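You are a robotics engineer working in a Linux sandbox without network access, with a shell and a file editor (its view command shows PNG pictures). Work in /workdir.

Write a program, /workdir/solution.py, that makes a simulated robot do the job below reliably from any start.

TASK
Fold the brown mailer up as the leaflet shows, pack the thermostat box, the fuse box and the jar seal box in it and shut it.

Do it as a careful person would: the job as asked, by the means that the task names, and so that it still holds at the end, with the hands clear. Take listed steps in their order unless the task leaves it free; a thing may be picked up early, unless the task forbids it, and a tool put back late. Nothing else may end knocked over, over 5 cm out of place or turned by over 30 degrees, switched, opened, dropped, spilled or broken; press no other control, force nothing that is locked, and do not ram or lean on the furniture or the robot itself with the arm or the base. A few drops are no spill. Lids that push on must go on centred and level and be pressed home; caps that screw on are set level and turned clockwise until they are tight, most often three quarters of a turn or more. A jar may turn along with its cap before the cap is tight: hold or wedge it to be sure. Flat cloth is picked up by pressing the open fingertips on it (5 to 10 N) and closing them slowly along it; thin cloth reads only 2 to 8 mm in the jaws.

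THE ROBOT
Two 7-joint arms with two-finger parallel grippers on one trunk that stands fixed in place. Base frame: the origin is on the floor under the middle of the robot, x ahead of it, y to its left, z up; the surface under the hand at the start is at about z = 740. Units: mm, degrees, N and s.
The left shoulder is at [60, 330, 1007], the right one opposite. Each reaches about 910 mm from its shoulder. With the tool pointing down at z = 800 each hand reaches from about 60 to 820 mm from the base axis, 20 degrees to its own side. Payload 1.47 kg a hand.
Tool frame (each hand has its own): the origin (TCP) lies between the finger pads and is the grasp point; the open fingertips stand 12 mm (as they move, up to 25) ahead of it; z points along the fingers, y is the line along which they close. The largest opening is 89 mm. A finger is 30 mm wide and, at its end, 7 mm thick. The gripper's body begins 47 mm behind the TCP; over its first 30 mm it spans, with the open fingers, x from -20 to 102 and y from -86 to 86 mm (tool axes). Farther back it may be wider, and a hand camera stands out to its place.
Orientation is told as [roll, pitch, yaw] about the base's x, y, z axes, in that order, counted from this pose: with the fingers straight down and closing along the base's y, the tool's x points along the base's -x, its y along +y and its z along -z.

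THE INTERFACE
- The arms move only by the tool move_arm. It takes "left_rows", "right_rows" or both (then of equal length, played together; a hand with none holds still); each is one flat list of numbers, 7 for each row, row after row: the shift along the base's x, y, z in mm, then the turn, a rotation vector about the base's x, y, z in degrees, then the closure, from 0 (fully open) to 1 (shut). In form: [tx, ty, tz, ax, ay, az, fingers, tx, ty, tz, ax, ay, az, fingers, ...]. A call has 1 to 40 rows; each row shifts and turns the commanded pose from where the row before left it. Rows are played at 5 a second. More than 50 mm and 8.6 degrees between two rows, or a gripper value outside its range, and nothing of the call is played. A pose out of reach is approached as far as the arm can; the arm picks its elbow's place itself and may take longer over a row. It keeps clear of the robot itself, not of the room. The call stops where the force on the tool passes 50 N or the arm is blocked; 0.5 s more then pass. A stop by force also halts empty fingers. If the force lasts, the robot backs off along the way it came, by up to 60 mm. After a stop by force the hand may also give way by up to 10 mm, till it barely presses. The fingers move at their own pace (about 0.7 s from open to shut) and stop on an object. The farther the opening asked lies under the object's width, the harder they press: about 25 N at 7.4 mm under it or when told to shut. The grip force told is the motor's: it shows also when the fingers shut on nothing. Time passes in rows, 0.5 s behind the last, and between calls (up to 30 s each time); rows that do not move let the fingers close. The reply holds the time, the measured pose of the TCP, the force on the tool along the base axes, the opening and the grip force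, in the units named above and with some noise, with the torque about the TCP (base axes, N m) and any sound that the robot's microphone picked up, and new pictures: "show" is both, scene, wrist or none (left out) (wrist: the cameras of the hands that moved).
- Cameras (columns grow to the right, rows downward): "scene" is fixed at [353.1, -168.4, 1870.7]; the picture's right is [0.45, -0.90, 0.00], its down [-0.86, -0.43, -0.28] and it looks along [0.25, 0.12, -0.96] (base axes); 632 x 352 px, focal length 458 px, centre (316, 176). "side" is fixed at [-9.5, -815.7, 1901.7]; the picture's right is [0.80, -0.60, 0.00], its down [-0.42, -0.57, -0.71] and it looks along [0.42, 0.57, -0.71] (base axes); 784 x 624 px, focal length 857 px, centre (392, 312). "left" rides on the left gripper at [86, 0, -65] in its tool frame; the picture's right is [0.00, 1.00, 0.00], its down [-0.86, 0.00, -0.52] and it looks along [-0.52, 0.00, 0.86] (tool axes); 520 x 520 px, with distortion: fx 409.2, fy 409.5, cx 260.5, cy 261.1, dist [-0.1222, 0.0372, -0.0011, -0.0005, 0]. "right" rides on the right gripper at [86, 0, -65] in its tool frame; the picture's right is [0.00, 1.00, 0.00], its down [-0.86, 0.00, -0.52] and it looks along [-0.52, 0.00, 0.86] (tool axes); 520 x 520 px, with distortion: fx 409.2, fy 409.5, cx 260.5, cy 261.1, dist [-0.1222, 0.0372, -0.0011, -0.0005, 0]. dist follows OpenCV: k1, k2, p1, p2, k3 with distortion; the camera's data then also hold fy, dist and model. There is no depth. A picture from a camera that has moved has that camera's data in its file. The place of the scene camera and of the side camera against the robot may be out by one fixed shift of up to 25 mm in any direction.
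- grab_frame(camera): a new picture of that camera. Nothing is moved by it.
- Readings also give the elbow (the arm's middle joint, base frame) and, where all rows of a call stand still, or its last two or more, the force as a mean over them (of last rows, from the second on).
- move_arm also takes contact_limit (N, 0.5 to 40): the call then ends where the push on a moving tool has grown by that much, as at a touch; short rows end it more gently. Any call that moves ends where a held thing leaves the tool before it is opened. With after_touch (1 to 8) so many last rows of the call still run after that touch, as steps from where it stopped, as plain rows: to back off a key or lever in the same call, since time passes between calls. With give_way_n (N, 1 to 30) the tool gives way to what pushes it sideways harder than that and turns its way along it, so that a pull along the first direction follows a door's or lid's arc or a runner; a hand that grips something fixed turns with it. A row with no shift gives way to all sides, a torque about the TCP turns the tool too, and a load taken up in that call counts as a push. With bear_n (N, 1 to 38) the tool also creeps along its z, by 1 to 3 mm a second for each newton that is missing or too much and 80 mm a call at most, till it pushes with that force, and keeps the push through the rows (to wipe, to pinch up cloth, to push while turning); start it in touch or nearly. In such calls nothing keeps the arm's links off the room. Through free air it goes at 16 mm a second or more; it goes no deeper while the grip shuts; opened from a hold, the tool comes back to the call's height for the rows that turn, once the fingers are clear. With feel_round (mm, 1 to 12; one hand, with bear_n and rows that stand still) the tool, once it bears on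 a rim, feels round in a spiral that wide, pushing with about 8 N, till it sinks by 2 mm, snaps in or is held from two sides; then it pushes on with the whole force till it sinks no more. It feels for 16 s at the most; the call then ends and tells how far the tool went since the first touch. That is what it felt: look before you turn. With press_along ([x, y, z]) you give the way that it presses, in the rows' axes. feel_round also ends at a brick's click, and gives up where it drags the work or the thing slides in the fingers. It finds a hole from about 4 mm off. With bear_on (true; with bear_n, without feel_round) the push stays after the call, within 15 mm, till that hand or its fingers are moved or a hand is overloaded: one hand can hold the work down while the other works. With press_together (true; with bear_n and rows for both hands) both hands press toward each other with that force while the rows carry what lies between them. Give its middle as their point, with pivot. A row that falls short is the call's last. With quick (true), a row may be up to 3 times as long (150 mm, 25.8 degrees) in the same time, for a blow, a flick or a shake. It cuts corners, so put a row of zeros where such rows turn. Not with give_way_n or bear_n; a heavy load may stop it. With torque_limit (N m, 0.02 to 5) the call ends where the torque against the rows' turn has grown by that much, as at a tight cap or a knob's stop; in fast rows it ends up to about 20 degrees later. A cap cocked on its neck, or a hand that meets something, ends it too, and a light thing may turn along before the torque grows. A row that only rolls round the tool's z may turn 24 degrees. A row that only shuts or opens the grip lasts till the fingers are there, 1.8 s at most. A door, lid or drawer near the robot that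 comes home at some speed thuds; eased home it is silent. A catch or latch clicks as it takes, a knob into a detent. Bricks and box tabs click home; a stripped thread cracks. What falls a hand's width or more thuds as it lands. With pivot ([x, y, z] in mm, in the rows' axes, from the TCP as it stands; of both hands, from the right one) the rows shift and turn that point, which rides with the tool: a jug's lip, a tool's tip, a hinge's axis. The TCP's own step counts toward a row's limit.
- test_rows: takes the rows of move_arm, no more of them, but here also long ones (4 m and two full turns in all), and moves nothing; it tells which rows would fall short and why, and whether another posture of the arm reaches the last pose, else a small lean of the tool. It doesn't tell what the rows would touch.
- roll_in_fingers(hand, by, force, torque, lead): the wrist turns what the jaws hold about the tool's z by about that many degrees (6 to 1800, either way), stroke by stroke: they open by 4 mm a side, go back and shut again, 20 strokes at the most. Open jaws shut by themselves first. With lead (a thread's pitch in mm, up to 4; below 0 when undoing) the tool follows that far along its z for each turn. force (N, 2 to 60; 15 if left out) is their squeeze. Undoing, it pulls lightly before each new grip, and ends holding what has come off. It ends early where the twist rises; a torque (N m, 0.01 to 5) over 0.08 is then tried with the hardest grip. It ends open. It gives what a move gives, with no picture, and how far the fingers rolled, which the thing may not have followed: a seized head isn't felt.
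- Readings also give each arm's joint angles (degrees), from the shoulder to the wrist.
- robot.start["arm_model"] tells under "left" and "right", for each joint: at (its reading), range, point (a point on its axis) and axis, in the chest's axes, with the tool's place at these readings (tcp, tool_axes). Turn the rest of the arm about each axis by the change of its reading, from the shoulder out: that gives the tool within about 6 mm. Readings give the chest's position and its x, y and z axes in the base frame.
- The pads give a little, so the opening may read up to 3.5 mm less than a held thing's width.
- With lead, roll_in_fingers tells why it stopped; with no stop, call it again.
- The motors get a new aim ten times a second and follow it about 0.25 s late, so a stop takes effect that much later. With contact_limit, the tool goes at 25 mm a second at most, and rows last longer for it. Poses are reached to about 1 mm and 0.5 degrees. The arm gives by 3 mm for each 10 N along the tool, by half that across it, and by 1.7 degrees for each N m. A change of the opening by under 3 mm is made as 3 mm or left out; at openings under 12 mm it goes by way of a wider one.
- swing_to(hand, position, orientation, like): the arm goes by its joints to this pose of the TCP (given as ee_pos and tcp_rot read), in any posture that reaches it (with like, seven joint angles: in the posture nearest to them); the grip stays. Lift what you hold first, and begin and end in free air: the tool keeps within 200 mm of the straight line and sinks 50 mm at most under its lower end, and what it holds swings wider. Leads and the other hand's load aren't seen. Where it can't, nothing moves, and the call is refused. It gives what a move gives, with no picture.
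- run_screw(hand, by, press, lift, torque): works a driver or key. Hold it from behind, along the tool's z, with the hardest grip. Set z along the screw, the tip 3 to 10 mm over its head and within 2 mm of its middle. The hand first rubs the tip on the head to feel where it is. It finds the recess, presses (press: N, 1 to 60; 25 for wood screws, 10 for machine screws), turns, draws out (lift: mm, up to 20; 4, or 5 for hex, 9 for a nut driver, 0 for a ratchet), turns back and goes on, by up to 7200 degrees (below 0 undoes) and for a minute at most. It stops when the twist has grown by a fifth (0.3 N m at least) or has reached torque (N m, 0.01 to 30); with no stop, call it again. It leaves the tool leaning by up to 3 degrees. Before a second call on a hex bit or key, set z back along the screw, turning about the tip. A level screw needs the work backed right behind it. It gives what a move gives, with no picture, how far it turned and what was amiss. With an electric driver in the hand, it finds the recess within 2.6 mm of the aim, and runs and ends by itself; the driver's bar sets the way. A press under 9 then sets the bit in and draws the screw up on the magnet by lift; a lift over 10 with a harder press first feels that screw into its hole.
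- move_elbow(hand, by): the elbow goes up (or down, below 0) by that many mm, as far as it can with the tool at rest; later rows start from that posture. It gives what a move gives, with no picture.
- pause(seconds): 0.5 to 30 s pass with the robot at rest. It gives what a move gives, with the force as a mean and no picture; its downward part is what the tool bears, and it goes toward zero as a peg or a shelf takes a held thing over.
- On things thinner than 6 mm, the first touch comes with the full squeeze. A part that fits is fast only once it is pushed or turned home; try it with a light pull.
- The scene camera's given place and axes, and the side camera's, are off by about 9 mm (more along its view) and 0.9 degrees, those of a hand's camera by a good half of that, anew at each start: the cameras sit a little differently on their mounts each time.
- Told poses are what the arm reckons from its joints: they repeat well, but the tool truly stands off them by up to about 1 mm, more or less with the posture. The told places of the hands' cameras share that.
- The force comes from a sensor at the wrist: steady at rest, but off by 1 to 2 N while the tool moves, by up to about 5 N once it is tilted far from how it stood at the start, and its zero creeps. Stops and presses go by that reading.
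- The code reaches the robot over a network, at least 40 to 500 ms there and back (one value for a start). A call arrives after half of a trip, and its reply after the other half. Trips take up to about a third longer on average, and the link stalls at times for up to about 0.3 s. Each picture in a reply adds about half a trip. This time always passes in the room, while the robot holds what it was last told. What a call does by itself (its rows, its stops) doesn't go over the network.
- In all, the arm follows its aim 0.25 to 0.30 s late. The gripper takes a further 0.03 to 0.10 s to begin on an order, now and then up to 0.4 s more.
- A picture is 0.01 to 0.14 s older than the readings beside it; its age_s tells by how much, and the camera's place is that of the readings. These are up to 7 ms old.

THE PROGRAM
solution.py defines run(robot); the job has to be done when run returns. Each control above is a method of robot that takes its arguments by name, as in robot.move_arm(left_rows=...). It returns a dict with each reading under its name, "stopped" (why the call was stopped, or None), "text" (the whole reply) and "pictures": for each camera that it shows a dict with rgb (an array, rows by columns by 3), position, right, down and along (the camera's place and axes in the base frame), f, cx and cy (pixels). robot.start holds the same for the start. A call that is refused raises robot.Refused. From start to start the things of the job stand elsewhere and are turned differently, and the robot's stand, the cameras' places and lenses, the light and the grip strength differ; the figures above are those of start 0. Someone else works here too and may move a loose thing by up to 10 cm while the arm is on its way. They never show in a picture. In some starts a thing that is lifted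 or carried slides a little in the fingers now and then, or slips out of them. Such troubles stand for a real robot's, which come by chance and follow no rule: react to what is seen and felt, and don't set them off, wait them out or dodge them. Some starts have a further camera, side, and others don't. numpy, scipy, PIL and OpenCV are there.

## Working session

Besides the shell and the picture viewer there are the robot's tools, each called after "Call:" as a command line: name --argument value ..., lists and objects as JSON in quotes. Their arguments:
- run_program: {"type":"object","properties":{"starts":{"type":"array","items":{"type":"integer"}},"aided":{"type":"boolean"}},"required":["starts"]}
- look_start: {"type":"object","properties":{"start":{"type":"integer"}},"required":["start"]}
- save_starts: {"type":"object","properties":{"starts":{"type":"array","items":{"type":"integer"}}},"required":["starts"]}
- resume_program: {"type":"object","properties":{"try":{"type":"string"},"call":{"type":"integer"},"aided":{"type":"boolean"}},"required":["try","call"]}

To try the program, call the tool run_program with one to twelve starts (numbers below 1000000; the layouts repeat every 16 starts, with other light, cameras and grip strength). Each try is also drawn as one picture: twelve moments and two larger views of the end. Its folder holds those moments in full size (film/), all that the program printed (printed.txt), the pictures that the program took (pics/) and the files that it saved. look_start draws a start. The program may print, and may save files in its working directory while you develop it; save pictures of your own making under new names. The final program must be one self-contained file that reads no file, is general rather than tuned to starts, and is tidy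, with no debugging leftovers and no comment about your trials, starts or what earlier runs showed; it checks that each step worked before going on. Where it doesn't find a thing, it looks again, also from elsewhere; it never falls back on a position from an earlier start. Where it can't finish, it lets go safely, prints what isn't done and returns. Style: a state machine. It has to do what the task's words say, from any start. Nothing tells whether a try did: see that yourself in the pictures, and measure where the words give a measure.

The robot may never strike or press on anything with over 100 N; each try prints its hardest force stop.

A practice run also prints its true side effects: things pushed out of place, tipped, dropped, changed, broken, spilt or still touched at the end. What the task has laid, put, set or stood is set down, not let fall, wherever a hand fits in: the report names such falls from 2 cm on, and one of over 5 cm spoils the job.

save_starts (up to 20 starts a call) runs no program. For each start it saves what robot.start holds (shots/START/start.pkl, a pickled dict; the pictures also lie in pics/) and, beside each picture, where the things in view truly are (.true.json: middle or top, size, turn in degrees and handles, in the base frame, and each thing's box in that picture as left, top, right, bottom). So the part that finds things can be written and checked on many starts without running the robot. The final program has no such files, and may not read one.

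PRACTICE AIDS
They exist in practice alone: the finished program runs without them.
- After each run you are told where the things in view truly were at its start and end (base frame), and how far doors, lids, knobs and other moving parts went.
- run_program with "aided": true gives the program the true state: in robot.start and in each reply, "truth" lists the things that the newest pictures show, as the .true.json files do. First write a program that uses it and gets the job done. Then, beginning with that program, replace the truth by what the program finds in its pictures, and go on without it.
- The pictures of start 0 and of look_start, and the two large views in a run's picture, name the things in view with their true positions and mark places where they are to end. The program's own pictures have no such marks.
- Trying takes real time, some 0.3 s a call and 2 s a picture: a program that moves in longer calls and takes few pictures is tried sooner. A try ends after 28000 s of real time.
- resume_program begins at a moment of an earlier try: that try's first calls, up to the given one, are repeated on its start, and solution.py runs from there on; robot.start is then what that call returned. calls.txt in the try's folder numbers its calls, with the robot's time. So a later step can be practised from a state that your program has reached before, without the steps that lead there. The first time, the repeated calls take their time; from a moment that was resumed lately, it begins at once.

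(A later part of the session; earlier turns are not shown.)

```bash
cd /workdir && cat src/c_2eyes.py src/c_3eyes.py
```

```text
# ---------------------------------------------------------------------------------- seeing

MAILER = Model({name: prism(panel.outline, 0, CARD, 9.0) for name, panel in PANELS.items()}, panel_pose)
BOXES = {name: Model({name: prism(rectangle(-kind.length / 2, kind.length / 2, -kind.width / 2, kind.width / 2),
                                  0, kind.height, 3.0)}, lambda *_: (np.eye(3), np.zeros(3)))
         for name, kind in ITEMS.items()}
Patch = namedtuple('Patch', 'middle length width heading')
LOOSE = {'x': 10.0, 'y': 10.0, 'heading': 5.0}
BENCH = (250, -480), (1100, 750)
BOARD_TOP = 10.0
CAMERA_AT, CAMERA_AIM = vec(86, 0, -65), unit((-0.44, 0, 0.90))

# Warmth and greenness as they differ from the grey table's: where the likeness begins and is full.
SHADES = {
    'card': [(0, 0.0, 0.42), (0, 0.95, 0.75), (1, -0.2, -0.1), (1, 0.3, 0.2)],
    'board': [(1, 0.06, 0.18), (0, 0.3, 0.15)],
    'fuse box': [(0, 0.3, 0.85), (1, 0.12, 0.24)],
    'jar seal box': [(1, 0.0, -0.22)],
    'thermostat box': [(0, 0.25, 0.15), (1, 0.14, 0.07), (1, -0.14, -0.07), (2, -0.05, 0.27)],
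}


def likeness(view, table, thing):
    """How like a thing's colour each pixel is, given the table's warmth and greenness."""
    grey = (np.abs(view.colour[..., :2] - table) < (0.1, 0.05)).all(-1) & ~view.dark & (view.hidden == 0)
    colour = view.colour - vec(*table, np.median(view.colour[grey, 2]) if grey.any() else 0.0)
    ramps = [np.clip((colour[..., i] - zero) / (one - zero), 0, 1) for i, zero, one in SHADES[thing]]
    return (np.prod(ramps, axis=0) * ~view.dark).astype(np.float32)


def table_colour(views, state):
    """The warmth and greenness of the table round the mailer."""
    plan = Plan((state['x'] - 100, state['y'] - 320), (state['x'] + 300, state['y'] + 320), TABLE, 6.0)
    colours = []
    for view in views:
        colour, seen = plan.spread(view, view.colour, state)
        colours.append(colour[seen & (colour[..., 2] > np.log(60)), :2])
    colours = np.vstack(colours)
    if len(colours) < 100:
        raise StepFailed(f'the {views[0].camera} camera does not show the table')
    return np.median(colours[colours[:, 0] < np.percentile(colours[:, 0], 10) + 0.2], axis=0)


def search(sights, state, headings):
    """The mailer's place that suits the pictures best, by sliding its outline over the table."""
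    plan, half, best = Plan(*BENCH, TABLE, 4.0), 80, (-np.inf, state)
    votes = [np.prod(plan.spread(view, 2 * like - 1, state), axis=0) for view, like in sights]
    for heading in headings:
        solids, _ = MAILER.placed({**state, 'heading': heading})
        score = 0.0
        for (view, _), vote in zip(sights, votes):
            eye = view.mounted(state)[0]
            shadow = np.zeros((2 * half + 1,) * 2, np.float32)
            for points in solids:
                cast = eye + (points - eye) * (eye[2] - TABLE) / np.maximum(eye[2] - points[:, 2:], 30)
                cells = (cast[:, :2] - (state['x'], state['y'])) / plan.pitch + half
                cv2.fillConvexPoly(shadow, cv2.convexHull(np.round(cells).astype(np.int32)), 1)
            score = score + cv2.filter2D(vote, -1, shadow, borderType=cv2.BORDER_CONSTANT)
        row, column = np.unravel_index(np.argmax(score), score.shape)
        if score[row, column] > best[0]:
            x, y, _ = plan.place((column, row))
            best = score[row, column], {**state, 'x': x, 'y': y, 'heading': heading}
    return best[1]


def likeliest_fold(sights, state, name, angles):
    """The angle of one fold at which the mailer covers the most card and the least else."""
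    votes = [(2 * like - 1) * (view.hidden == 0) for view, like in sights]

    def score(angle):
        solids, _ = MAILER.placed({**state, name: angle})
        return sum(vote[view.cover(solids, state) > 0].sum() for (view, _), vote in zip(sights, votes))

    return max(sorted(angles, key=lambda angle: abs(angle - state.get(name, 0.0))), key=score)


def settle(sights, state, unsure):
    """Fit the mailer's place and its creased folds to the sights, trying the unsure folds first."""
    spreads = {**LOOSE, **{name: 2.0 for name in PANELS if name in state or name in unsure}}
    for _ in range(2 if unsure else 0):
        for name, angles in unsure.items():
            state = {**state, name: likeliest_fold(sights, state, name, angles)}
        state, _ = fit(MAILER, state, spreads, sights, (16, 12, 8))
    return fit(MAILER, state, spreads, sights)


def patches(view, like, state, z):
    """The rectangles round the patches of a likeness, taken to lie on a level."""
    plan = Plan(*BENCH, z, 1.5)
    on_plan, seen = plan.spread(view, like, state)
    mask = cv2.morphologyEx(((on_plan > 0.55) & seen).view(np.uint8), cv2.MORPH_CLOSE, np.ones((3, 3)))
    for contour in cv2.findContours(mask, cv2.RETR_EXTERNAL, cv2.CHAIN_APPROX_SIMPLE)[0]:
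        middle, size, angle = cv2.minAreaRect(contour)
        if min(size) > 6:
            yield Patch(plan.place(middle), plan.pitch * (max(size) + 1), plan.pitch * (min(size) + 1),
                        angle + 90 * (size[1] > size[0]))


def distance_to(patch, points):
    """How far points lie outside a patch, seen from above."""
    local = Frame(*patch.middle, patch.heading).from_base(points)[:, :2]
    return np.linalg.norm(np.maximum(np.abs(local) - (patch.length / 2, patch.width / 2), 0), axis=1)


def table_edge(views, state):
    """Where the table ends toward the robot: the first fall of brightness, in most views."""
    plan = Plan((state['x'] - 300, state['y'] - 220), (state['x'] - 30, state['y'] + 260), TABLE, 1.0)
    found = []
    for view in views:
        card = cv2.dilate(view.cover(MAILER.placed(state)[0], state), np.ones((9, 9), np.uint8))
        bright, seen = plan.spread(view, np.where(card, np.nan, view.colour[..., 2]), state)
        bright = np.ma.array(bright, mask=~seen | np.isnan(bright))
        rise = bright[:, 4:] - bright[:, :-4]
        profile = np.ma.median(rise, axis=0).filled(0) * (rise.count(axis=0) > 40)
        peaks = np.flatnonzero((profile > 0.12) & (profile == ndimage.maximum_filter1d(profile, 9)))
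        found += [plan.low[0] + 2 + peak for peak in peaks[-1:]]
    if len(found) < 3:
        raise StepFailed("the table's edge was not seen")
    return float(np.median(found))


def looking_at(target, axes, distance):
    """The pose from which the hand's camera sees a point, clear of the fingers."""
    tcp = target - axes @ (distance * CAMERA_AIM + CAMERA_AT)
    return Pose(tcp + tip_ahead(FULL_GAP) * axes[:, 2], axes, FULL_GAP)


class Eyes:
    """The cameras and what they have shown: the mailer's state, the table's edge, the board."""

    def __init__(self, rig):
        self.rig = rig
        self.state = {'x': 600.0, 'y': 180.0, 'z': TABLE, 'heading': 0.0}
        self.table = {}
        self.edge = None
        self.board = None

    def view(self, camera):
        view = View(camera, self.rig.robot.grab_frame(camera=camera)['pictures'][camera])
        view.hide(self.rig.left.solids() + self.rig.right.solids(), self.state)
        if camera not in self.table:
            self.table[camera] = table_colour([view], self.state)
        return view

    def sights(self, views, thing='card'):
        return [(view, likeness(view, self.table[view.camera], thing)) for view in views]

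    def keep(self, state):
        self.state = state
        self.rig.frame = frame_of(state)

    def fold(self, name):
        return self.state.get(name, 0.0)

    def find_blank(self, view):
        """Look for the flat blank in a view. Returns whether it is there."""
        sights = self.sights([view])
        state = search(sights, self.state, np.arange(-180, 180, 6.0))
        state, share = fit(MAILER, state, LOOSE, sights)
        if share > 0.6:
            self.keep(state)
        return share > 0.6

    def calibrate(self, views):
        """Find how the hands' cameras and the scene camera sit, from views of the flat blank."""
        for camera in self.table:
            self.table[camera] = table_colour([view for view in views if view.camera == camera], self.state)
        near = self.sights([view for view in views if view.camera != 'scene'])
        far = self.sights([view for view in views if view.camera == 'scene'])
        mounts = {(hand, i): 4.0 if i < 3 else 0.5 for hand in ('left', 'right') for i in range(6)}
        state = search(near, self.state, self.state['heading'] + np.arange(-4, 5, 2.0))
        state, _ = fit(MAILER, state, {**LOOSE, **mounts}, near)
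        state, _ = fit(MAILER, state, {('scene', i): 15.0 if i < 3 else 0.7 for i in range(6)}, far,
                       (24, 16, 12, 8, 5, 4, 3))
        if min(agreement(MAILER, state, [sight]) for sight in near + far) < 0.75:
            raise StepFailed('the views of the blank do not agree')
        self.keep(state)
        self.edge = table_edge(views, state)
        self.find_board(far[0][0])

    def find_board(self, view):
        found = patches(*self.sights([view], 'board')[0], self.state, TABLE + BOARD_TOP)
        self.board = max((patch for patch in found if patch.width > 60), key=lambda patch: patch.length,
                         default=self.board)

    def locate(self, *hands, **options):
        return self.follow(self.sights([self.view(name) for name in ['scene'] + [h.name for h in hands]]),
                           **options)

    def follow(self, sights, unsure=None):
        """Bring the mailer's place and folds up to date. Returns whether it was recognised.

        unsure gives, for folds that may be far from where they were, the angles to try.
        """
        frame = self.rig.frame
        guess = {**self.state, 'x': frame.origin[0], 'y': frame.origin[1], 'heading': frame.heading}
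        state, share = settle(sights, guess, unsure or {})
        for _ in range(2):
            if share > 0.8:
                break
            guess = search(sights, guess, frame.heading + np.arange(-60, 61, 5.0))
            state, share = max((state, share), settle(sights, guess, unsure or {}), key=lambda pair: pair[1])
        self.share = share  # DEV
        if share > 0.6:
            self.keep(state)
        return share > 0.6

    def spot(self, name, view):
        """The state of a small box in a view, or None."""
        kind, sights, fits = ITEMS[name], self.sights([view], name), []
        for patch in patches(*sights[0], self.state, TABLE + BOARD_TOP + kind.height):
            if -10 < patch.length - kind.length < 24 and -6 < patch.width - kind.width < 24:
                for heading in (patch.heading, patch.heading + 90):
                    guess = {**self.state, 'x': patch.middle[0], 'y': patch.middle[1],
                             'z': self.ground(patch.middle), 'heading': heading}
                    fits.append(fit(BOXES[name], guess, {**LOOSE, 'z': 0.5}, sights))
        box, share = max(fits, key=lambda pair: pair[1], default=(None, 0.0))
        self.share = share  # DEV
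        return box if share > 0.45 else None

    def refine(self, name, box, view):
        """The state of a small box in a view if it is still about where it was, or None."""
        box, share = fit(BOXES[name], box, LOOSE, self.sights([view], name), (24, 16, 12, 8, 5, 4))
        self.share = share  # DEV
        return box if share > 0.4 else None

    def ground(self, place):
        """The height of what carries a small box at a place."""
        on_board = self.board is not None and distance_to(self.board, place[None])[0] <= 0
        return TABLE + BOARD_TOP * on_board
```

```bash
cd /workdir && cat src/d_job.py src/e_fold.py
```

```text
# ---------------------------------------------------------------------------------- shared moves

def along(stops, at):
    """Interpolate a table whose first column rises."""
    stops = np.array(stops, float)
    return [np.interp(at, stops[:, 0], column) for column in stops.T[1:]]


def require(condition, complaint):
    if not condition:
        raise StepFailed(complaint)


BLANK_RIM = np.vstack(MAILER.placed({'x': 0, 'y': 0, 'z': 0, 'heading': 0})[0])
TRAY_RIM = prism([(-52, -96), (52, -122), (52, 122), (-52, 96)], 0, 0, 10.0)[0]


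class Moves:
    """What all steps need: to look, to hold the mailer and to slide it over the table."""

    def __init__(self, robot):
        self.rig = Rig(robot)
        self.left, self.right = self.rig.left, self.rig.right
        self.eyes = Eyes(self.rig)
        self.holding = {}

    def other(self, hand):
        return self.right if hand is self.left else self.left

    def park(self, hand):
        frame = self.rig.frame
        tip = frame.from_base(vec(330, hand.side * 520, TABLE + 250))
        hand.wander(Pose(tip, frame.axes.T @ upright(180 + 90 * hand.side), FULL_GAP), 230)

    def look(self, *hands, unsure=None):
        """Look at the mailer from its sides with these hands, and from farther off if need be."""
        for distance, lean in ((400, 65), (500, 40)):
            for hand in hands:
                axes = upright(hand.side * 112, hand.side * 112, lean)
                hand.wander(looking_at(vec(25, 0, 50), axes, distance), 130)
            if self.eyes.locate(*hands, unsure=unsure):
                return
        raise StepFailed('the mailer was not recognised')

    def approach(self, hand, pose, height):
        """Go to a pose near the mailer, and go after it if it has been moved meanwhile."""
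        for _ in range(3):
            hand.travel(pose, height)
            require(self.eyes.locate(hand), 'the mailer is not where it was')
            if np.linalg.norm(hand.pose.tip - pose.tip) < 6:
                return hand.move(pose)
            hand.move(drawn_back(hand.pose, 50))
            self.look(hand)
        raise StepFailed('the mailer keeps moving')

    def pinch(self, hand, pose, layers=1):
        """Shut the fingers at a pose, and make sure that they hold so many layers of card."""
        hand.move(pose._replace(gap=0.0), step=4, hold=3)
        self.note('pinch', hand)  # DEV
        require(abs(hand.opening - 3.1 * layers) < 0.9 + 0.9 * layers,
                f'the {hand.name} hand has not got the card')

    def release(self, hand, gap=36.0, by=45.0):
        hand.move(hand.pose._replace(gap=gap), hold=1)
        hand.move(drawn_back(hand.pose, by))

    def let_go(self, hand):
        """Let go of the wall that a hand holds, if any, and make room on its side."""
        wall = self.holding.pop(hand, None)
        if wall:
            self.release(hand)
            hand.shift(vec(-40, hand.side * 140, 40))

    def hold_front_wall(self, hand):
        """Pinch the front wall from the front and set it upright."""
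        def grip(fold, gap=0.0):
            axes = turn(W, -hand.side * 22) @ upright(180 + 90 * hand.side, 180, 90)
            return Pose(panel_point('front', {'front': fold}, -79, hand.side * 30),
                        panel_pose('front', {'front': fold})[0] @ axes, gap)

        if self.holding.get(hand) == 'front':
            return
        fold = np.clip(self.eyes.fold('front'), 70, 90)
        self.approach(hand, drawn_back(grip(fold, 46.0), 55), 85)
        hand.move(grip(fold, 46.0), step=12)
        self.pinch(hand, grip(fold))
        hand.move(*[grip(angle) for angle in np.linspace(fold, 89, 4)[1:]], hold=1)
        self.holding[hand] = 'front'
        self.eyes.state['front'] = 88.0

    def hold_side_wall(self, hand):
        if self.holding.get(hand) == 'side':
            return
        self.let_go(hand)
        grip = Pose(vec(-6, hand.side * 89.6, 45), upright(180, 180, 40), 36.0)
        self.approach(hand, drawn_back(grip, 60), 0)
        hand.move(grip, step=12)
        self.pinch(hand, grip, 3)
        self.holding[hand] = 'side'

    def hand_over(self, hand):
        """Have this hand, and it alone, hold the front wall."""
        self.let_go(self.other(hand))
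        self.hold_front_wall(hand)

    def clear_place(self, x, y, heading, rim, margin):
        """The first place from this one leftward at which a rim keeps off the board."""
        board = self.eyes.board
        while board and distance_to(board, Frame(x, y, TABLE, heading).to_base(rim)).min() < margin:
            y += 5
        return x, y, heading

    def edge_place(self):
        """Where the front wall stands out over the table's edge."""
        return self.clear_place(self.eyes.edge + 67, 200, 12, BLANK_RIM, 15)

    def folding_place(self, heading):
        return self.clear_place(max(555, self.eyes.edge + 80), 205, heading, BLANK_RIM, 32)

    def packing_place(self):
        return self.clear_place(max(570, self.eyes.edge + 62), 115, 3, TRAY_RIM, 28)

    def way_of_mailer(self, hand, x, y, heading, step):
        """The poses of a hand that takes the mailer along to a place."""
        frame = self.rig.frame
        spin, goal = wrap(heading - frame.heading), frame.from_base(vec(x, y, TABLE))
        count = int(np.ceil(max(np.linalg.norm(goal) / step, 3.5 * abs(spin) / step, 1)))
        return [shifted(turned(hand.pose, W, k * spin), k * goal) for k in np.linspace(0, 1, count + 1)[1:]]

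    def lies_at(self, x, y, heading):
        frame = self.rig.frame
        return np.hypot(*(frame.origin[:2] - (x, y))) < 7 and abs(wrap(frame.heading - heading)) < 3

    def carry(self, hand, x, y, heading):
        """Slide the mailer over the table by the wall that the hand holds."""
        if not self.lies_at(x, y, heading):
            hand.move(*self.way_of_mailer(hand, x, y, heading, 12), hold=1)
            self.rig.frame = Frame(x, y, TABLE, heading)
        require(hand.opening > 1.2, f'the wall has slipped out of the {hand.name} hand')

    def drag(self, hand, x, y, heading):
        """Slide the flat blank with the open fingertips pressed on it, first clear of the board."""
        self.approach(hand, Pose(vec(15, 145, 25), upright(180), FULL_GAP), 100)
        require(hand.touch(-30 * W, 3.0, step=2.5), 'the card is not under the fingers')
        hand.bear(-W, 18.0, hold=5)
        frame = self.rig.frame
        for place in ((frame.origin[0], max(y, frame.origin[1]), frame.heading), (x, y, heading)):
            if not self.lies_at(*place):
                hand.bear(-W, 18.0, *self.way_of_mailer(hand, *place, 8), hold=2)
                self.rig.frame = Frame(*place[:2], TABLE, place[2])
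        hand.lift_off(60 * W)

    def pin(self, hand):
        """Press the bottom on the table with the shut fingertips and keep it so."""
        self.approach(hand, Pose(vec(22, 35, 25), upright(180, 90, 30), 0.0), 60)
        hand.tare()
        require(hand.touch(-30 * W, 4.0, step=2.5), 'the bottom is not under the fingers')
        for _ in range(2):
            hand.bear(-W, 22.0, hold=4)
            hand.shift(0.7 * hand.force * (U + V), step=2.0)
        hand.bear(-W, 22.0, hold=4, bear_on=True)
        self.note('pin', hand)  # DEV


# ---------------------------------------------------------------------------------- the tray

UPRIGHT = 72.0
ANY_FOLD = np.arange(0, 101, 5.0)

# The back wall's fold, with the lid's and the wing's that keep the hand clear of the rest.
BACK_ARC = [(0, 0, 42), (30, 2, 35), (60, 2, 22), (90, -5, 5), (112, -14, -8), (130, -6, -22),
            (142, -8, -34), (153, -14, -42)]

# Where the inner finger's tip goes to roll a side wall in: v, w, lean, opening.
ROLL_IN = [(196, 11, 50, 0), (188, 47, 50, 0), (166, 76, 50, 0), (139, 93, 50, 0), (112, 102, 50, 0),
           (86, 102, 50, 0), (70, 96, 45, 0), (63, 90, 33, 58), (54, 76, 26, 58), (50, 62, 24, 56),
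           (51, 49, 19, 47), (57, 38, 10, 39), (66, 29, 2, 30), (77, 23, 0, 19)]


class Folding(Moves):
    """Set the tray up. Card springs back, so each crease is bent well past where it is to stay."""

    def crease_front_wall(self, hand):
        """Get under the front wall beyond the table's edge and push it over with shut fingers."""
        def push(angle):
            reach = 58.7 if angle < 50 else np.interp(angle, [50, 90], [49.7, 46.0])
            point = panel_point('front', {'front': angle}, -49 - reach, -25, -CARD / 2)
            return back_on(point, upright(90, 180, 40), U, 9 if angle < 50 else 0)

        below = shifted(push(0), -10 * W)
        hand.travel(shifted(below, vec(-25, 0, 50)), 120)
        hand.move(shifted(below, -25 * U), below, step=8)
        hand.tare()
        hand.move(*[push(angle) for angle in np.arange(0, 151, 5.0)], hold=2)
        for _ in range(8):
            u, _, w = hand.measured.tip
            missing = azimuth((u + 49, w - CARD / 2)) - 30.5
            self.note(f'front {153 - missing:.0f}', hand)  # DEV
            if missing < 2 or np.linalg.norm(hand.force) > 30:
                break
            hand.shift(vec(0.45, 0, -0.9) * min(missing, 5), step=1.5, hold=2)
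        hand.move(*[push(angle) for angle in np.arange(140, 59, -10.0)])
        hand.shift(vec(-15, 0, 60))
        self.eyes.state['front'] = 86.0

    def scoop_wing(self, hand, holder):
        """Get a finger under the left wing, raise it and pinch it."""
        wing, lying = ('wing', LEFT), self.eyes.fold('back') < 12
        axes, shift = panel_pose('lid', {} if lying else self.eyes.state)
        tool = panel_pose(wing, {wing: 42})[0] @ upright(180, 90, 90)

        def at(point, gap=50.0):
            return pad_on(axes @ point + shift, axes @ tool, gap, axes @ -V)

        level = holder.pose
        hand.travel(at(vec(132, 146, 25 if lying else 0)), 100)
        if lying:
            holder.move(turned(level, U, 8, vec(0, -93, 0)), step=3, hold=1)
        hand.move(*[at(vec(132, v, 8 if lying else -4)) for v in (140, 104)], step=6)
        if lying:
            holder.move(level, step=3)
        under = panel_point(wing, {wing: 42}, 132, 95, -CARD / 2)
        hand.move(at(under), at(under, 14.0), step=4)
        self.pinch(hand, at(panel_point(wing, {wing: 42}, 132, 95), 0.0))

    def crease_back_wall(self, hand, holder):
        """Lead the back wall over by the lid's wing, and press it down toward the bottom."""
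        def grip(wall):
            lid, flap = along(BACK_ARC, wall)
            folds = {'back': wall, 'lid': lid, ('wing', LEFT): flap}
            axes = panel_pose(('wing', LEFT), folds)[0] @ upright(180, 90, 90)
            return Pose(panel_point(('wing', LEFT), folds, 132, 95), axes, 0.0)

        def arc(first, last, off=0.0):
            return [shifted(grip(wall), off) for wall in np.linspace(first, last, int(abs(last - first) / 4) + 2)[1:]]

        def wall_fold():
            tip, axes, _ = hand.measured
            hinge = tip + axes @ vec(-24.5, 0.8 * hand.force @ axes[:, 1], 14)
            return 180 - np.degrees(np.arcsin(min((hinge[2] - CARD / 2) / 58.5, 1)))

        hand.tare()
        self.scoop_wing(hand, holder)
        hand.move(*arc(self.eyes.fold('back'), 100), shifted(grip(108), vec(-8, 0, 2)), hold=1)
        require(hand.opening > 1.2, 'the wing has slipped out of the fingers')
        hand.bear(-W, 10.0, hold=5)
        self.let_go(holder)
        holder.shift(-50 * U)
        hand.move(*arc(112, 152, vec(-10, 0, -6)), hold=2)
        for _ in range(8):
            self.note(f'back {wall_fold():.0f}', hand)  # DEV
            if wall_fold() > 162 or np.linalg.norm(hand.force) > 32:
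                break
            hand.shift(vec(-2, 0, -5) if wall_fold() < 147 else vec(-4, 0, -3), step=1.5, hold=2)
        self.note('back pressed', hand, True)  # DEV
        slid = (hand.measured.tip - grip(160).tip) * (U + V)
        hand.move(*arc(152, 90, slid), hold=1)
        self.release(hand, 40.0, 70.0)
        self.rig.frame = Frame(*self.rig.frame.to_base(slid), self.rig.frame.heading)
        self.eyes.state.update({'back': 88.0, 'lid': -7.0, ('wing', LEFT): -6.0, ('back ear', LEFT): -30.0})

    def fold_ear(self, hand, end):
        """Sweep an ear round its hinge with one finger and squeeze it to its wall."""
        way = 1 if end == 'back' else -1
        out = hand.side * (112 if end == 'back' else 90)
        axes = upright(out, out, 58)

        def at(inward, outward, gap=50.0):
            corner = vec(way * (49 - inward), hand.side * (90 + outward), 0)
            tip = pad_on(corner - 15 * axes[:, 0], axes, gap, way * U).tip
            return Pose(vec(*tip[:2], 20), axes, gap)

        first = -52 if end == 'back' else -42
        hand.travel(at(first, 64), 20 if hand.pose.tip[2] < 40 else 90)
        hand.move(at(first, 27), step=15)
        hand.move(at(-14, 27), at(6, 21), at(17, 11), at(21, 0), at(21, -24), step=7)
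        hand.move(at(11, -24, 20.0 if end == 'back' else 13.0), step=4, hold=3)
        hand.move(at(21, -24), step=6, hold=1)
        hand.move(at(21, 8), at(10, 64), step=15)
        self.eyes.state[end + ' ear', hand.side] = 85.0

    def fold_side_wall(self, hand, holder):
        """Raise a side wall, roll its inner half in over the ears and press it home."""
        side = hand.side

        def at(v, w, lean, gap):
            axes = turn(U, -side * lean) @ upright(180, 180, 20)
            return drawn_back(pad_on(vec(0, side * v, w), axes, gap, side * V), 5)

        level, first = holder.pose, at(*ROLL_IN[0])
        hand.travel(shifted(first, vec(0, side * 40, 25)), 110)
        holder.move(turned(level, U, side * 10, vec(0, -side * 94, 0)), step=3, hold=1)
        hand.move(shifted(first, side * 30 * V), first, step=8)
        holder.move(level, step=3)
        hand.move(*[at(*key) for key in ROLL_IN[1:]], step=6, hold=1)
        self.pinch(hand, at(89.5, 23, 0, 0), 3)
        self.release(hand, 30.0, 55.0)
        hand.move(Pose(vec(-4, side * 86, 76), upright(180, 180, 20), 0.0), hold=2)
        hand.tare()
        require(hand.touch(-20 * W, 3.0), 'the side wall does not stand')
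        hand.bear(-W, 18.0, hold=6)
        self.note('pressed', hand)  # DEV
        hand.lift_off(40 * W)
        self.eyes.state.update({(part, side): 90.0 for part in ('outer', 'top', 'inner', 'front ear', 'back ear')})
```

```bash
cd /workdir && cat src/h_states.py dev/harness.py
```

```text
# ---------------------------------------------------------------------------------- the job

class Job(Folding, Packing, Closing):
    """The state machine. Each state does one step, checks it and names the state to follow."""

    def __init__(self, robot):
        super().__init__(robot)
        self.packed = set()

    def run(self, state='survey'):
        failures = Counter()
        while state != 'done':
            step = state, len(self.packed)
            try:
                self.note('STATE ' + state)  # DEV
                if failures[step] and state != 'survey':
                    self.look(self.left, self.right, unsure=self.at_stake(state))
                state = getattr(self, state)()
            except (StepFailed, self.rig.robot.Refused) as trouble:
                print(f"{state.replace('_', ' ')}: {trouble}")
                failures[step] += 1
                self.back_off()
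                if failures[step] > 2:
                    print(f"Not done: {state.replace('_', ' ')} and the steps after it.")
                    return
        print('The mailer is folded, packed and shut.')

    def at_stake(self, state):
        """The folds that a state changes, with the angles that they may have."""
        side = LEFT if 'left' in state else RIGHT
        names = {'front_wall': ['front'], 'back_wall': ['back', ('wing', LEFT)],
                 'ears': [('back ear', side), ('front ear', side)],
                 'side': [('outer', side), ('top', side), ('inner', side)],
                 'tuck': ['tuck'], 'wing': [('wing', side)], 'shut': ['lid', 'tuck']}
        return {name: ANY_FOLD for word, its in names.items() if word in state for name in its}

    def back_off(self):
        """Let go of everything and take both hands out of the way."""
        for hand in (self.right, self.left):
            try:
                hand.take_measured_pose()
                if hand.holds and abs(hand.opening - hand.holds) < 4:
                    hand.touch(-hand.pose.tip[2] * W, 3.0, step=3.0)
                hand.holds = 0
                hand.try_move(hand.pose._replace(gap=min(hand.opening + 20, FULL_GAP)), hold=1)
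                hand.try_move(drawn_back(hand.pose, 70), step=15)
                self.park(hand)
            except (StepFailed, self.rig.robot.Refused) as trouble:
                print(f'backing off: {trouble}')
        self.holding.clear()

    def check(self, state, *hands):
        """Look at the folds that a state has changed."""
        self.look(*hands, unsure=self.at_stake(state))

    def stands(self, name, angle=UPRIGHT):
        return self.eyes.fold(name) > angle

    def survey(self):
        eyes = self.eyes
        if not eyes.find_blank(eyes.view('scene')):
            self.park(self.left)
            self.park(self.right)
            if not eyes.find_blank(eyes.view('scene')):
                self.left.wander(looking_at(vec(30, 0, 0), upright(60), 520), 230)
                require(eyes.find_blank(eyes.view('left')), 'the blank was not found')
        views = []
        for hand, rolls, lean in ((self.left, (40, 120, 200), 15), (self.right, (285, 185, 85), 25)):
            target = vec(50, hand.side * 60, 0)
            outward = azimuth(target - self.rig.frame.from_base(hand.shoulder))
            for roll in rolls:
                hand.wander(looking_at(target, upright(outward + roll, outward + 180, lean), 340), 150)
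                views.append(eyes.view(hand.name))
            self.park(hand)
        eyes.calibrate(views + [eyes.view('scene')])
        return 'slide_to_edge'

    def slide_to_edge(self):
        for _ in range(3):
            if self.lies_at(*self.edge_place()):
                return 'front_wall'
            self.drag(self.left, *self.edge_place())
            self.look(self.left)
        raise StepFailed("the blank does not follow to the table's edge")

    def front_wall(self):
        if not self.stands('front'):
            self.pin(self.left)
            if abs(self.rig.frame.origin[0] - self.edge_place()[0]) > 12 or abs(self.rig.frame.heading - 12) > 7:
                self.left.lift_off(70 * W)
                return 'slide_to_edge'
            self.crease_front_wall(self.right)
            self.check('front_wall', self.right)
            require(self.stands('front'), 'the front wall has sprung back')
            self.hold_front_wall(self.right)
            self.left.lift_off(70 * W)
            self.left.travel(Pose(vec(100, 200, 100), upright(180), 50.0))
        return 'back_wall'

    def back_wall(self):
        if not self.stands('back', 80):
            self.hand_over(self.right)
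            self.carry(self.right, *self.folding_place(20))
            self.look(self.left)
            self.crease_back_wall(self.left, self.right)
            self.check('back_wall', self.left, self.right)
            require(self.stands('back', 80), 'the back wall has sprung back')
        return 'right_ears'

    def ears(self, hand):
        holder = self.other(hand)
        self.hand_over(holder)
        self.carry(holder, *self.folding_place(15))
        self.look(hand)
        ends = [end for end in ('back', 'front') if not self.stands((end + ' ear', hand.side), 55)]
        for end in ends:
            self.fold_ear(hand, end)
        self.check(hand.name + '_ears', hand)
        require(all(self.stands((end + ' ear', hand.side), 55) for end in ends), 'an ear has sprung back')

    def right_ears(self):
        self.ears(self.right)
        return 'left_ears'

    def left_ears(self):
        self.ears(self.left)
        return 'left_side'

    def side(self, hand):
        holder = self.other(hand)
        if self.holding.get(holder) != 'front':
            self.hand_over(holder)
            self.carry(holder, *self.folding_place(15))
            self.look(hand)
        self.fold_side_wall(hand, holder)
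        self.check(hand.name + '_side', hand)
        require(self.stands(('outer', hand.side), 82), 'the side wall has sprung back')

    def left_side(self):
        self.side(self.left)
        return 'right_side'

    def right_side(self):
        self.side(self.right)
        return 'slide_to_boxes'

    def slide_to_boxes(self):
        self.hand_over(self.left)
        self.carry(self.left, *self.packing_place())
        self.let_go(self.left)
        self.look(self.left, self.right)
        return 'pack'

    def pack(self):
        """Put the nearest of the small boxes into the tray."""
        boxes = self.find_boxes([name for name in ITEMS if name not in self.packed])
        self.packed |= {name for name, box in boxes.items() if self.in_tray(box)}
        waiting = {name: frame_of(box).origin for name, box in boxes.items() if name not in self.packed}
        if waiting:
            name = min(waiting, key=lambda it: np.linalg.norm(waiting[it] - self.right.shoulder))
            lean, across = self.pick(name, boxes[name])
            if not across:
                self.bring_nearer(lean, [place for other, place in waiting.items() if other != name])
                lean, across = self.pick(name, self.find_boxes([name])[name])
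                require(across, f'the {name} cannot be taken across')
            self.put_in(name, lean)
            self.packed.add(name)
        return 'pack' if len(self.packed) < len(ITEMS) else 'tuck'

    def tuck(self):
        if not self.stands('tuck', 50):
            self.hold_side_wall(self.left)
            self.look(self.right)
            self.crease_tuck(self.right)
            self.check('tuck', self.right)
            require(self.stands('tuck', 50), 'the tuck flap has sprung back')
        return 'right_wing'

    def wing(self, hand):
        if not self.stands(('wing', hand.side), 78):
            self.hold_side_wall(self.other(hand))
            self.let_go(hand)
            self.look(hand)
            self.fold_wing(hand)
            self.check(hand.name + '_wing', hand)
            require(self.stands(('wing', hand.side), 78), 'the wing has sprung back')

    def right_wing(self):
        self.wing(self.right)
        return 'left_wing'

    def left_wing(self):
        self.wing(self.left)
        return 'shut'

    def shut(self):
        self.let_go(self.right)
        self.look(self.left, self.right)
        self.lead_lid_in(self.left)
        self.check('shut', self.left, self.right)
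        require(self.stands('lid', 84), 'the lid does not stay shut')
        return 'done'


def run(robot):
    Job(robot).run()


# ================================================================= DEV ONLY
import pickle
np.set_printoptions(precision=1, suppress=True, linewidth=220)
SHORT={'front wall':'F','back wall':'B','right front ear':'eRF','left front ear':'eLF','right back ear':'eRB','left back ear':'eLB','right outer wall':'RO','right wall top':'RT','right inner wall':'RI','left outer wall':'LO','left wall top':'LT','left inner wall':'LI','lid':'LID','tuck flap':'TK','right lid wing':'wR','left lid wing':'wL'}
KEY={'TK':'tuck','F':'front','B':'back','LID':'lid','eRF':('front ear',-1),'eLF':('front ear',1),'eRB':('back ear',-1),'eLB':('back ear',1),'RO':('outer',-1),'RT':('top',-1),'RI':('inner',-1),'LO':('outer',1),'LT':('top',1),'LI':('inner',1),'wR':('wing',-1),'wL':('wing',1)}
class Spy:
    def __init__(s,robot): s.r=robot; s.T={}; s.fresh={}; s.calls=0; s.pics=0; s.log=[]; s.take(robot.start)
    def __getattr__(s,k): return getattr(s.r,k)
    def take(s,r):
        for t in r.get('truth') or []: s.T[t['name']]=s.fresh[t['name']]=t
    def grab_frame(s,camera):
        r=s.r.grab_frame(camera=camera); s.take(r); s.pics+=1; s.calls+=1; return r
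    def test_rows(s,**k):
        s.calls+=1; return s.r.test_rows(**k)
    def move_arm(s,**k):
        s.fresh={}; s.calls+=1; return s.r.move_arm(**k)
    def folds(s): return {SHORT[n[13:]]:t['now'] for n,t in s.fresh.items() if n[13:] in SHORT and 'now' in t}
def _note(self,tag,hand=None,show=False):
    r=self.rig.reply; snd=self.rig.sounds[self.heard:]; self.heard=len(self.rig.sounds); spy=self.rig.robot
    if tag.startswith('STATE'): spy.log.append(('state',tag[6:],spy.calls,dict(self.eyes.state),dict(self.eyes.table),self.eyes.edge,self.eyes.board and tuple(self.eyes.board),{h.name:w for h,w in self.holding.items()},set(self.packed))); dump(spy)
    print(f"{tag} t={r['time_s']:.0f} #{spy.calls}",*([hand.name[0],hand.measured.tip,'F',hand.force,'gap',hand.opening] if hand else []),snd or '')
    if show and spy.T:
        spy.grab_frame('scene'); m=spy.fresh.get('brown mailer')
        print('      true',m and (m['centre'],m['yaw']+90),' '.join(f'{k}={v:.0f}' for k,v in sorted(spy.folds().items()) if abs(v)>2))
Moves.note=_note; Moves.heard=0
def dump(spy): pickle.dump(spy.log,open('log.pkl','wb'))
_view,_follow,_spot,_refine,_calibrate=Eyes.view,Eyes.follow,Eyes.spot,Eyes.refine,Eyes.calibrate
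def view(self,camera):
    v=_view(self,camera); v.index=self.rig.robot.pics; self.rig.robot.log.append(('view',v.index,camera,np.packbits(v.hidden))); return v
def report(self,tag):
    spy=self.rig.robot; s=self.state; m=spy.fresh.get('brown mailer'); tf=spy.folds()
    place=np.array([s['x'],s['y'],s['heading']])
    err='' if not m else np.array([s['x']-m['centre'][0],s['y']-m['centre'][1],wrap(s['heading']-m['yaw']-90)])
    fo=' '.join(f"{k}={s.get(n,0):.0f}"+(f"/{tf[k]:.0f}" if k in tf and abs(tf[k]-s.get(n,0))>3.5 else '') for k,n in KEY.items() if (k in tf and abs(tf[k]-s.get(n,0))>3.5) or (n in self.asked))
    print('   ',tag,place,'err',err,f'{self.share:.2f}',fo)
def follow(self,sights,unsure=None):
    f=self.rig.frame; spy=self.rig.robot; self.asked=unsure or {}
    spy.log.append(('follow',[v.index for v,_ in sights],{**self.state,'x':f.origin[0],'y':f.origin[1],'heading':f.heading},unsure,dict(spy.fresh),dict(self.table)))
    ok=_follow(self,sights,unsure); report(self,f"{'see' if ok else 'LOST'} p{sights[0][0].index} "+''.join(v.camera[0] for v,_ in sights)); return ok
def calibrate(self,views):
    _calibrate(self,views); self.share=0; self.asked={}; report(self,'calib'); print('    edge',round(self.edge,1),self.board and np.array([*self.board.middle[:2],*self.board[1:]]))
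def item(f):
    def g(self,name,*a):
        b=f(self,name,*a); t=self.rig.robot.fresh.get(name)
        self.rig.robot.log.append((f.__name__,name,a[-1].index,dict(a[0]) if len(a)>1 else dict(self.state),t,dict(self.table)))
        print('   ',f.__name__,name,f'p{a[-1].index}',b and np.array([b[k] for k in('x','y','z','heading')]),f'{self.share:.2f}',b and t and np.array([b['x']-t['centre'][0],b['y']-t['centre'][1],wrap(b['heading']-t['yaw'],180)])); return b
    return g
Eyes.view,Eyes.follow,Eyes.spot,Eyes.refine,Eyes.calibrate=view,follow,item(_spot),item(_refine),calibrate
def run(robot):
    spy=Spy(robot); job=Job(spy); state='survey'
    if RESUME:
        _,state,spy.calls,job.eyes.state,job.eyes.table,job.eyes.edge,board,holding,job.packed=pickle.loads(RESUME)
        job.eyes.board=board and Patch(*board); job.eyes.keep(job.eyes.state); job.holding={getattr(job,h):w for h,w in holding.items()}
        for h in job.holding: h.gap=0.; h.take_measured_pose()
    try: job.run(state)
    finally: dump(spy)
```

```bash
cd /workdir && cat dev/lab.py && ls runs/050_start0/pics | head -8 && ls runs/050_start0 && sed -n 110,125p runs/050_start0/calls.txt | cut -c1-200
```

```text
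"""offline loader: exec the sources, helpers to draw"""
import glob,json,pickle,numpy as np,cv2
G={}
for f in ['a_geometry','b_hands']+[p.split('/')[-1][:-3] for p in sorted(glob.glob('/workdir/src/c_*.py'))]:
    exec(compile(open(f'/workdir/src/{f}.py').read(),f,'exec'),G)
globals().update({k:v for k,v in G.items() if not k.startswith('__')})
np.set_printoptions(precision=1,suppress=True,linewidth=200)
def shot(st):
    s=pickle.load(open(f'/workdir/shots/{st}/start.pkl','rb')); T={}
    for f in glob.glob(f'/workdir/shots/{st}/pics/*.true.json'):
        for t in json.load(open(f))['things']: T[t['name']]=t
    return s,T
def load(path):
    p=json.load(open(path[:-4]+'.json')); p['rgb']=cv2.imread(path)[...,::-1].copy()
    v=View(path[:-4].split('_')[-1],p); v.rgb=p['rgb']; return v
def overlay(view,model,state,likeness=None,k=1):
    im=cv2.resize(view.rgb[...,::-1].copy(),None,fx=k,fy=k,interpolation=cv2.INTER_CUBIC)
    solids,ways=model.placed(state); ch,px,n=silhouette(view,solids,ways,state)
    if likeness is not None: off,found,clear=find_edges(view,likeness,px,n,3)
    for i,p in enumerate(px):
        c=(255,0,0) if likeness is None else (0,255,0) if found[i] and abs(off[i])<2.5 else (0,0,255) if clear[i] else (255,255,0)
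        cv2.circle(im,tuple(np.round(((p+.5)*k-.5)*16).astype(int)),20,c,-1,cv2.LINE_AA,4)
    return im
000_left.json
000_left.png
000_right.json
000_right.png
000_scene.json
000_scene.png
000_side.json
000_side.png
calls.txt
film
film.png
log.pkl
pics
printed.txt
solution.py
110 257.9 s grab_frame
111 259.1 s move_arm
112 261.0 s move_arm
113 263.7 s move_arm
114 265.3 s move_arm
115 268.0 s move_arm
116 268.2 s grab_frame
117 268.7 s grab_frame
118 272.2 s move_arm
119 273.6 s move_arm
120 278.0 s move_arm
121 279.9 s move_arm
122 281.3 s move_arm
123 283.5 s move_arm
124 286.3 s move_arm
125 287.8 s move_arm
```

```bash
cd /workdir && cat src/b_hands.py
```

```text
# ---------------------------------------------------------------------------------- the hands

FULL_GAP = 88.7
FINGER_END = 6.5
Pose = namedtuple('Pose', 'tip axes gap')
Pose.__doc__ = """The middle between the fingertips, the tool's axes and the opening."""


def tip_ahead(gap):
    """How far the fingertips stand ahead of the TCP at an opening."""
    return np.sqrt(55.0 ** 2 - (gap / 2 - 8.6) ** 2) - 30.0


def gripper_blocks(gap):
    """The ranges along the tool's axes of blocks that hold body, camera, fingers and their links."""
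    half, tip = gap / 2, tip_ahead(gap)
    blocks = [((-58, 38), (-56, 56), (-150, -45)), ((0, 112), (-22, 22), (-110, -60))]
    for s in (LEFT, RIGHT):
        blocks += [((-17, 17), (s * (half - 2), s * (half + 15)), (tip - 48, tip + 2)),
                   ((-20, 20), (s * (half + 5), s * (half + 46)), (tip - 85, tip - 38))]
    return np.sort(blocks, axis=2)


def meets(pose, points):
    """Whether the gripper at a pose would touch any of the points."""
    local = (points - pose.tip) @ pose.axes + vec(0, 0, tip_ahead(pose.gap))
    return any(((local > block[:, 0] - 3) & (local < block[:, 1] + 3)).all(1).any()
               for block in gripper_blocks(pose.gap))


def pad_on(point, axes, gap, push, depth=0.0):
    """The pose with the pad that faces along push on the point, that deep behind its tip."""
    facing = axes[:, 1] * np.sign(axes[:, 1] @ push)
    return Pose(point + facing * gap / 2 + axes[:, 2] * depth, axes, gap)


def back_on(point, axes, push, depth=0.0):
    """The pose of the shut fingers with the back of one on the point, that deep behind its tip."""
    facing = axes[:, 1] * np.sign(axes[:, 1] @ push)
    return Pose(point - facing * FINGER_END + axes[:, 2] * depth, axes, 0.0)


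def shifted(pose, by):
    return pose._replace(tip=pose.tip + by)


def turned(pose, axis, angle, about=(0.0, 0.0, 0.0)):
    spin = turn(axis, angle)
    return Pose(spin @ (pose.tip - about) + about, spin @ pose.axes, pose.gap)


def drawn_back(pose, by):
    return shifted(pose, -by * pose.axes[:, 2])


class Rig:
    """The robot, its latest reply and the frame in which poses are told."""

    def __init__(self, robot):
        self.robot = robot
        self.reply = robot.start
        self.frame = Frame(0, 0, TABLE, 0)
        self.left = Hand(self, 'left', LEFT)
        self.right = Hand(self, 'right', RIGHT)
        self.sounds = []

    def play(self, rows, **options):
        """Play rows for one hand or both. Returns why they ended early, or None, and in which row."""
        count = len(next(iter(rows.values())))
        for first in range(0, count, 40):
            flat = {hand.name + '_rows': [float(x) for row in its[first:first + 40] for x in row]
                    for hand, its in rows.items()}
            self.reply = self.robot.move_arm(**flat, **options)
            text = self.reply['text']
            self.sounds += [line for line in text.split('\n') if line.startswith('heard')]
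            ended = self.reply['stopped'] or ('out of reach' if 'out of reach' in text else None)
            if ended:
                for hand in rows:
                    hand.take_measured_pose()
                row = re.search(r'row (\d+)', ended)
                return ended, first + (int(row.group(1)) if row else 1)
        return None, count


class Hand:
    """One arm. It keeps the commanded pose, from which the rows of the next move start."""

    def __init__(self, rig, name, side):
        self.rig, self.name, self.side = rig, name, side
        self.shoulder = vec(60, side * 330, 1007)
        self.take_measured_pose()
        self.gap = self.opening if self.opening > 4 else 0.0
        self.zero = np.zeros(3)
        self.holds = 0

    def reading(self, what):
        return np.array(self.rig.reply[f'{self.name}_{what}'], float)

    def measured_axes(self):
        return Rotation.from_euler('xyz', self.reading('tcp_rot'), True).as_matrix() @ FINGERS_DOWN

    def take_measured_pose(self):
        self.tcp, self.axes = self.reading('ee_pos'), self.measured_axes()

    def in_frame(self, tcp, axes):
        frame = self.rig.frame
        tip = frame.from_base(tcp + tip_ahead(self.gap) * axes[:, 2])
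        return Pose(tip, frame.axes.T @ axes, self.gap)

    @property
    def pose(self):
        return self.in_frame(self.tcp, self.axes)

    @property
    def measured(self):
        return self.in_frame(self.reading('ee_pos'), self.measured_axes())

    @property
    def opening(self):
        return float(min(self.reading('finger_gap'), FULL_GAP))

    @property
    def force(self):
        """The force on the tool, counted from the last call of tare."""
        return (self.reading('wrist_force') - self.zero) @ self.rig.frame.axes

    def solids(self):
        """Convex solids in the base frame that hold the arm and its gripper."""
        tcp, axes = self.reading('ee_pos'), self.measured_axes()
        solids = [tcp + np.array(list(itertools.product(*block))) @ axes.T for block in gripper_blocks(self.opening)]
        ball = np.array([unit(way) for way in itertools.product((-1, 0, 1), repeat=3) if any(way)])
        joints = [self.shoulder, self.reading('elbow'), tcp - 250 * axes[:, 2], tcp - 150 * axes[:, 2]]
        for a, b, radius in zip(joints, joints[1:], (65, 82, 56)):
            solids += [centre + radius * ball for centre in np.linspace(a, b, 7)]
        return solids

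    def tare(self):
        self.wait(0.4)
        self.zero = self.reading('wrist_force')

    def rows(self, poses, step, hold=0, spin_step=8.0):
        """Rows that lead through the poses, and how many of them each pose took."""
        frame, rows, taken = self.rig.frame, [], []
        for pose in poses:
            axes = frame.axes @ pose.axes
            tcp = frame.to_base(pose.tip) - tip_ahead(pose.gap) * axes[:, 2]
            shift = tcp - self.tcp
            spin = Rotation.from_matrix(axes @ self.axes.T).as_rotvec(degrees=True)
            n = int(np.ceil(max(np.linalg.norm(shift) / step, np.linalg.norm(spin) / spin_step,
                                abs(pose.gap - self.gap) / 22.0, 1) - 1e-6))
            for gap in np.linspace(self.gap, pose.gap, n + 1)[1:]:
                rows.append([*shift / n, *spin / n, np.clip(1 - gap / FULL_GAP, 0, 1)])
            taken.append(n)
            self.tcp, self.axes, self.gap = tcp, axes, pose.gap
        rows += [[0] * 6 + [np.clip(1 - self.gap / FULL_GAP, 0, 1)]] * hold
        return rows, taken

    def try_move(self, *poses, step=45.0, hold=0, **options):
        """Go through the poses. Returns why the move ended early, or None.

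        The robot also stops when a flap that only brushed the jaws leaves them: that is no reason.
        """
        for _ in range(4):
            rows, taken = self.rows(poses, step, hold)
            ended, played = self.rig.play({self: rows}, **options)
            if self.holds or 'left the tool' not in (ended or ''):
                break
            poses = poses[min(np.searchsorted(np.cumsum(taken), played), len(poses) - 1):]
        return ended

    def move(self, *poses, **options):
        ended = self.try_move(*poses, **options)
        if ended:
            raise StepFailed(f'the {self.name} hand stopped: {ended}')

    def shift(self, by, **options):
        self.move(shifted(self.pose, by), **options)

    def lift_off(self, by):
        """Leave a pressed place."""
        self.shift(by, hold=1)
        self.take_measured_pose()

    def wait(self, seconds, **options):
        self.move(hold=int(np.ceil(seconds * 5)), **options)

    def set_gap(self, gap):
        self.move(self.pose._replace(gap=gap), hold=2)

    def touch(self, way, force=3.0, step=1.5):
        """Feel along a way. Returns whether something was met."""
        ended = self.try_move(shifted(self.pose, way), step=step, contact_limit=force)
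        if ended == 'out of reach':
            raise StepFailed(f'the {self.name} hand cannot reach')
        return ended is not None

    def bear(self, way, force, *poses, **options):
        """Press along a way with a force, while going through the poses if there are any."""
        way = self.rig.frame.axes @ unit(way)
        self.move(*poses, bear_n=force, press_along=[float(x) for x in way], **options)
        give = force * (0.15 + 0.15 * (way @ self.axes[:, 2]) ** 2)
        self.tcp = self.tcp + way * (way @ (self.reading('ee_pos') - self.tcp) + give)

    def lean_and_roll(self, pose):
        """A pose's lean as a rotation vector, and its roll from where the wrist has its stop."""
        frame = self.rig.frame
        back = -pose.axes[:, 2]
        across = np.cross(W, back)
        lean = across / max(np.linalg.norm(across), 1e-9) * np.arccos(np.clip(back[2], -1, 1))
        level = Rotation.from_rotvec(-lean).as_matrix() @ pose.axes
        wrist = pose.tip + 250 * back - frame.from_base(self.shoulder)
        return lean, azimuth(wrist) + (azimuth(-level[:, 0]) - azimuth(wrist)) % 360

    def way_to(self, goal, height):
        """Poses that lead to the goal over the given height, the wrist rolling the way it can."""
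        start = self.pose
        a = vec(*start.tip[:2], max(height, start.tip[2]))
        b = vec(*goal.tip[:2], max(height, goal.tip[2]))
        (lean_a, roll_a), (lean_b, roll_b) = self.lean_and_roll(start), self.lean_and_roll(goal)
        roll_b += 360 * np.round((self.bearing(start) - self.bearing(goal)
                                  + wrap(self.bearing(goal) - self.bearing(start))) / 360)
        count = int(np.ceil(max(np.linalg.norm(b - a) / 38, 1,
                                (abs(roll_b - roll_a) + np.degrees(np.linalg.norm(lean_b - lean_a))) / 7.8)))
        poses = [start._replace(tip=a)]
        for k in np.linspace(0, 1, count + 1)[1:]:
            lean = Rotation.from_rotvec(lean_a + k * (lean_b - lean_a)).as_matrix()
            poses.append(Pose(a + k * (b - a), lean @ upright(roll_a + k * (roll_b - roll_a)),
                              start.gap + k * (goal.gap - start.gap)))
        return poses + [goal]

    def bearing(self, pose):
        """The azimuth of the wrist as seen from the shoulder."""
        return azimuth(pose.tip - 250 * pose.axes[:, 2] - self.rig.frame.from_base(self.shoulder))

    def travel(self, goal, height=0.0):
        """Go to a pose in free air, and make up for what is left between it and the hand."""
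        self.move(*self.way_to(goal, height), hold=2)
        self.take_measured_pose()
        if np.linalg.norm(self.pose.tip - goal.tip) > 1.0:
            self.move(goal, hold=1)

    def wander(self, goal, height):
        """Go toward a pose that need not be met, as far as the arm reaches."""
        if np.linalg.norm(self.pose.tip - goal.tip) < 10 and np.allclose(self.pose.axes, goal.axes, atol=0.1):
            return
        ended = self.try_move(*self.way_to(goal, height), hold=2)
        if ended not in (None, 'out of reach'):
            raise StepFailed(f'the {self.name} hand stopped: {ended}')
        self.take_measured_pose()

    def reaches(self, poses):
        """Whether the arm could go through the poses."""
        state = self.tcp, self.axes, self.gap
        rows, _ = self.rows(poses[:-2][::int(np.ceil(len(poses) / 18))] + poses[-2:], 400.0, spin_step=90.0)
        self.tcp, self.axes, self.gap = state
        reply = self.rig.robot.test_rows(**{self.name + '_rows': [float(x) for row in rows for x in row]})
        return 'every row is in reach' in reply['text']
```

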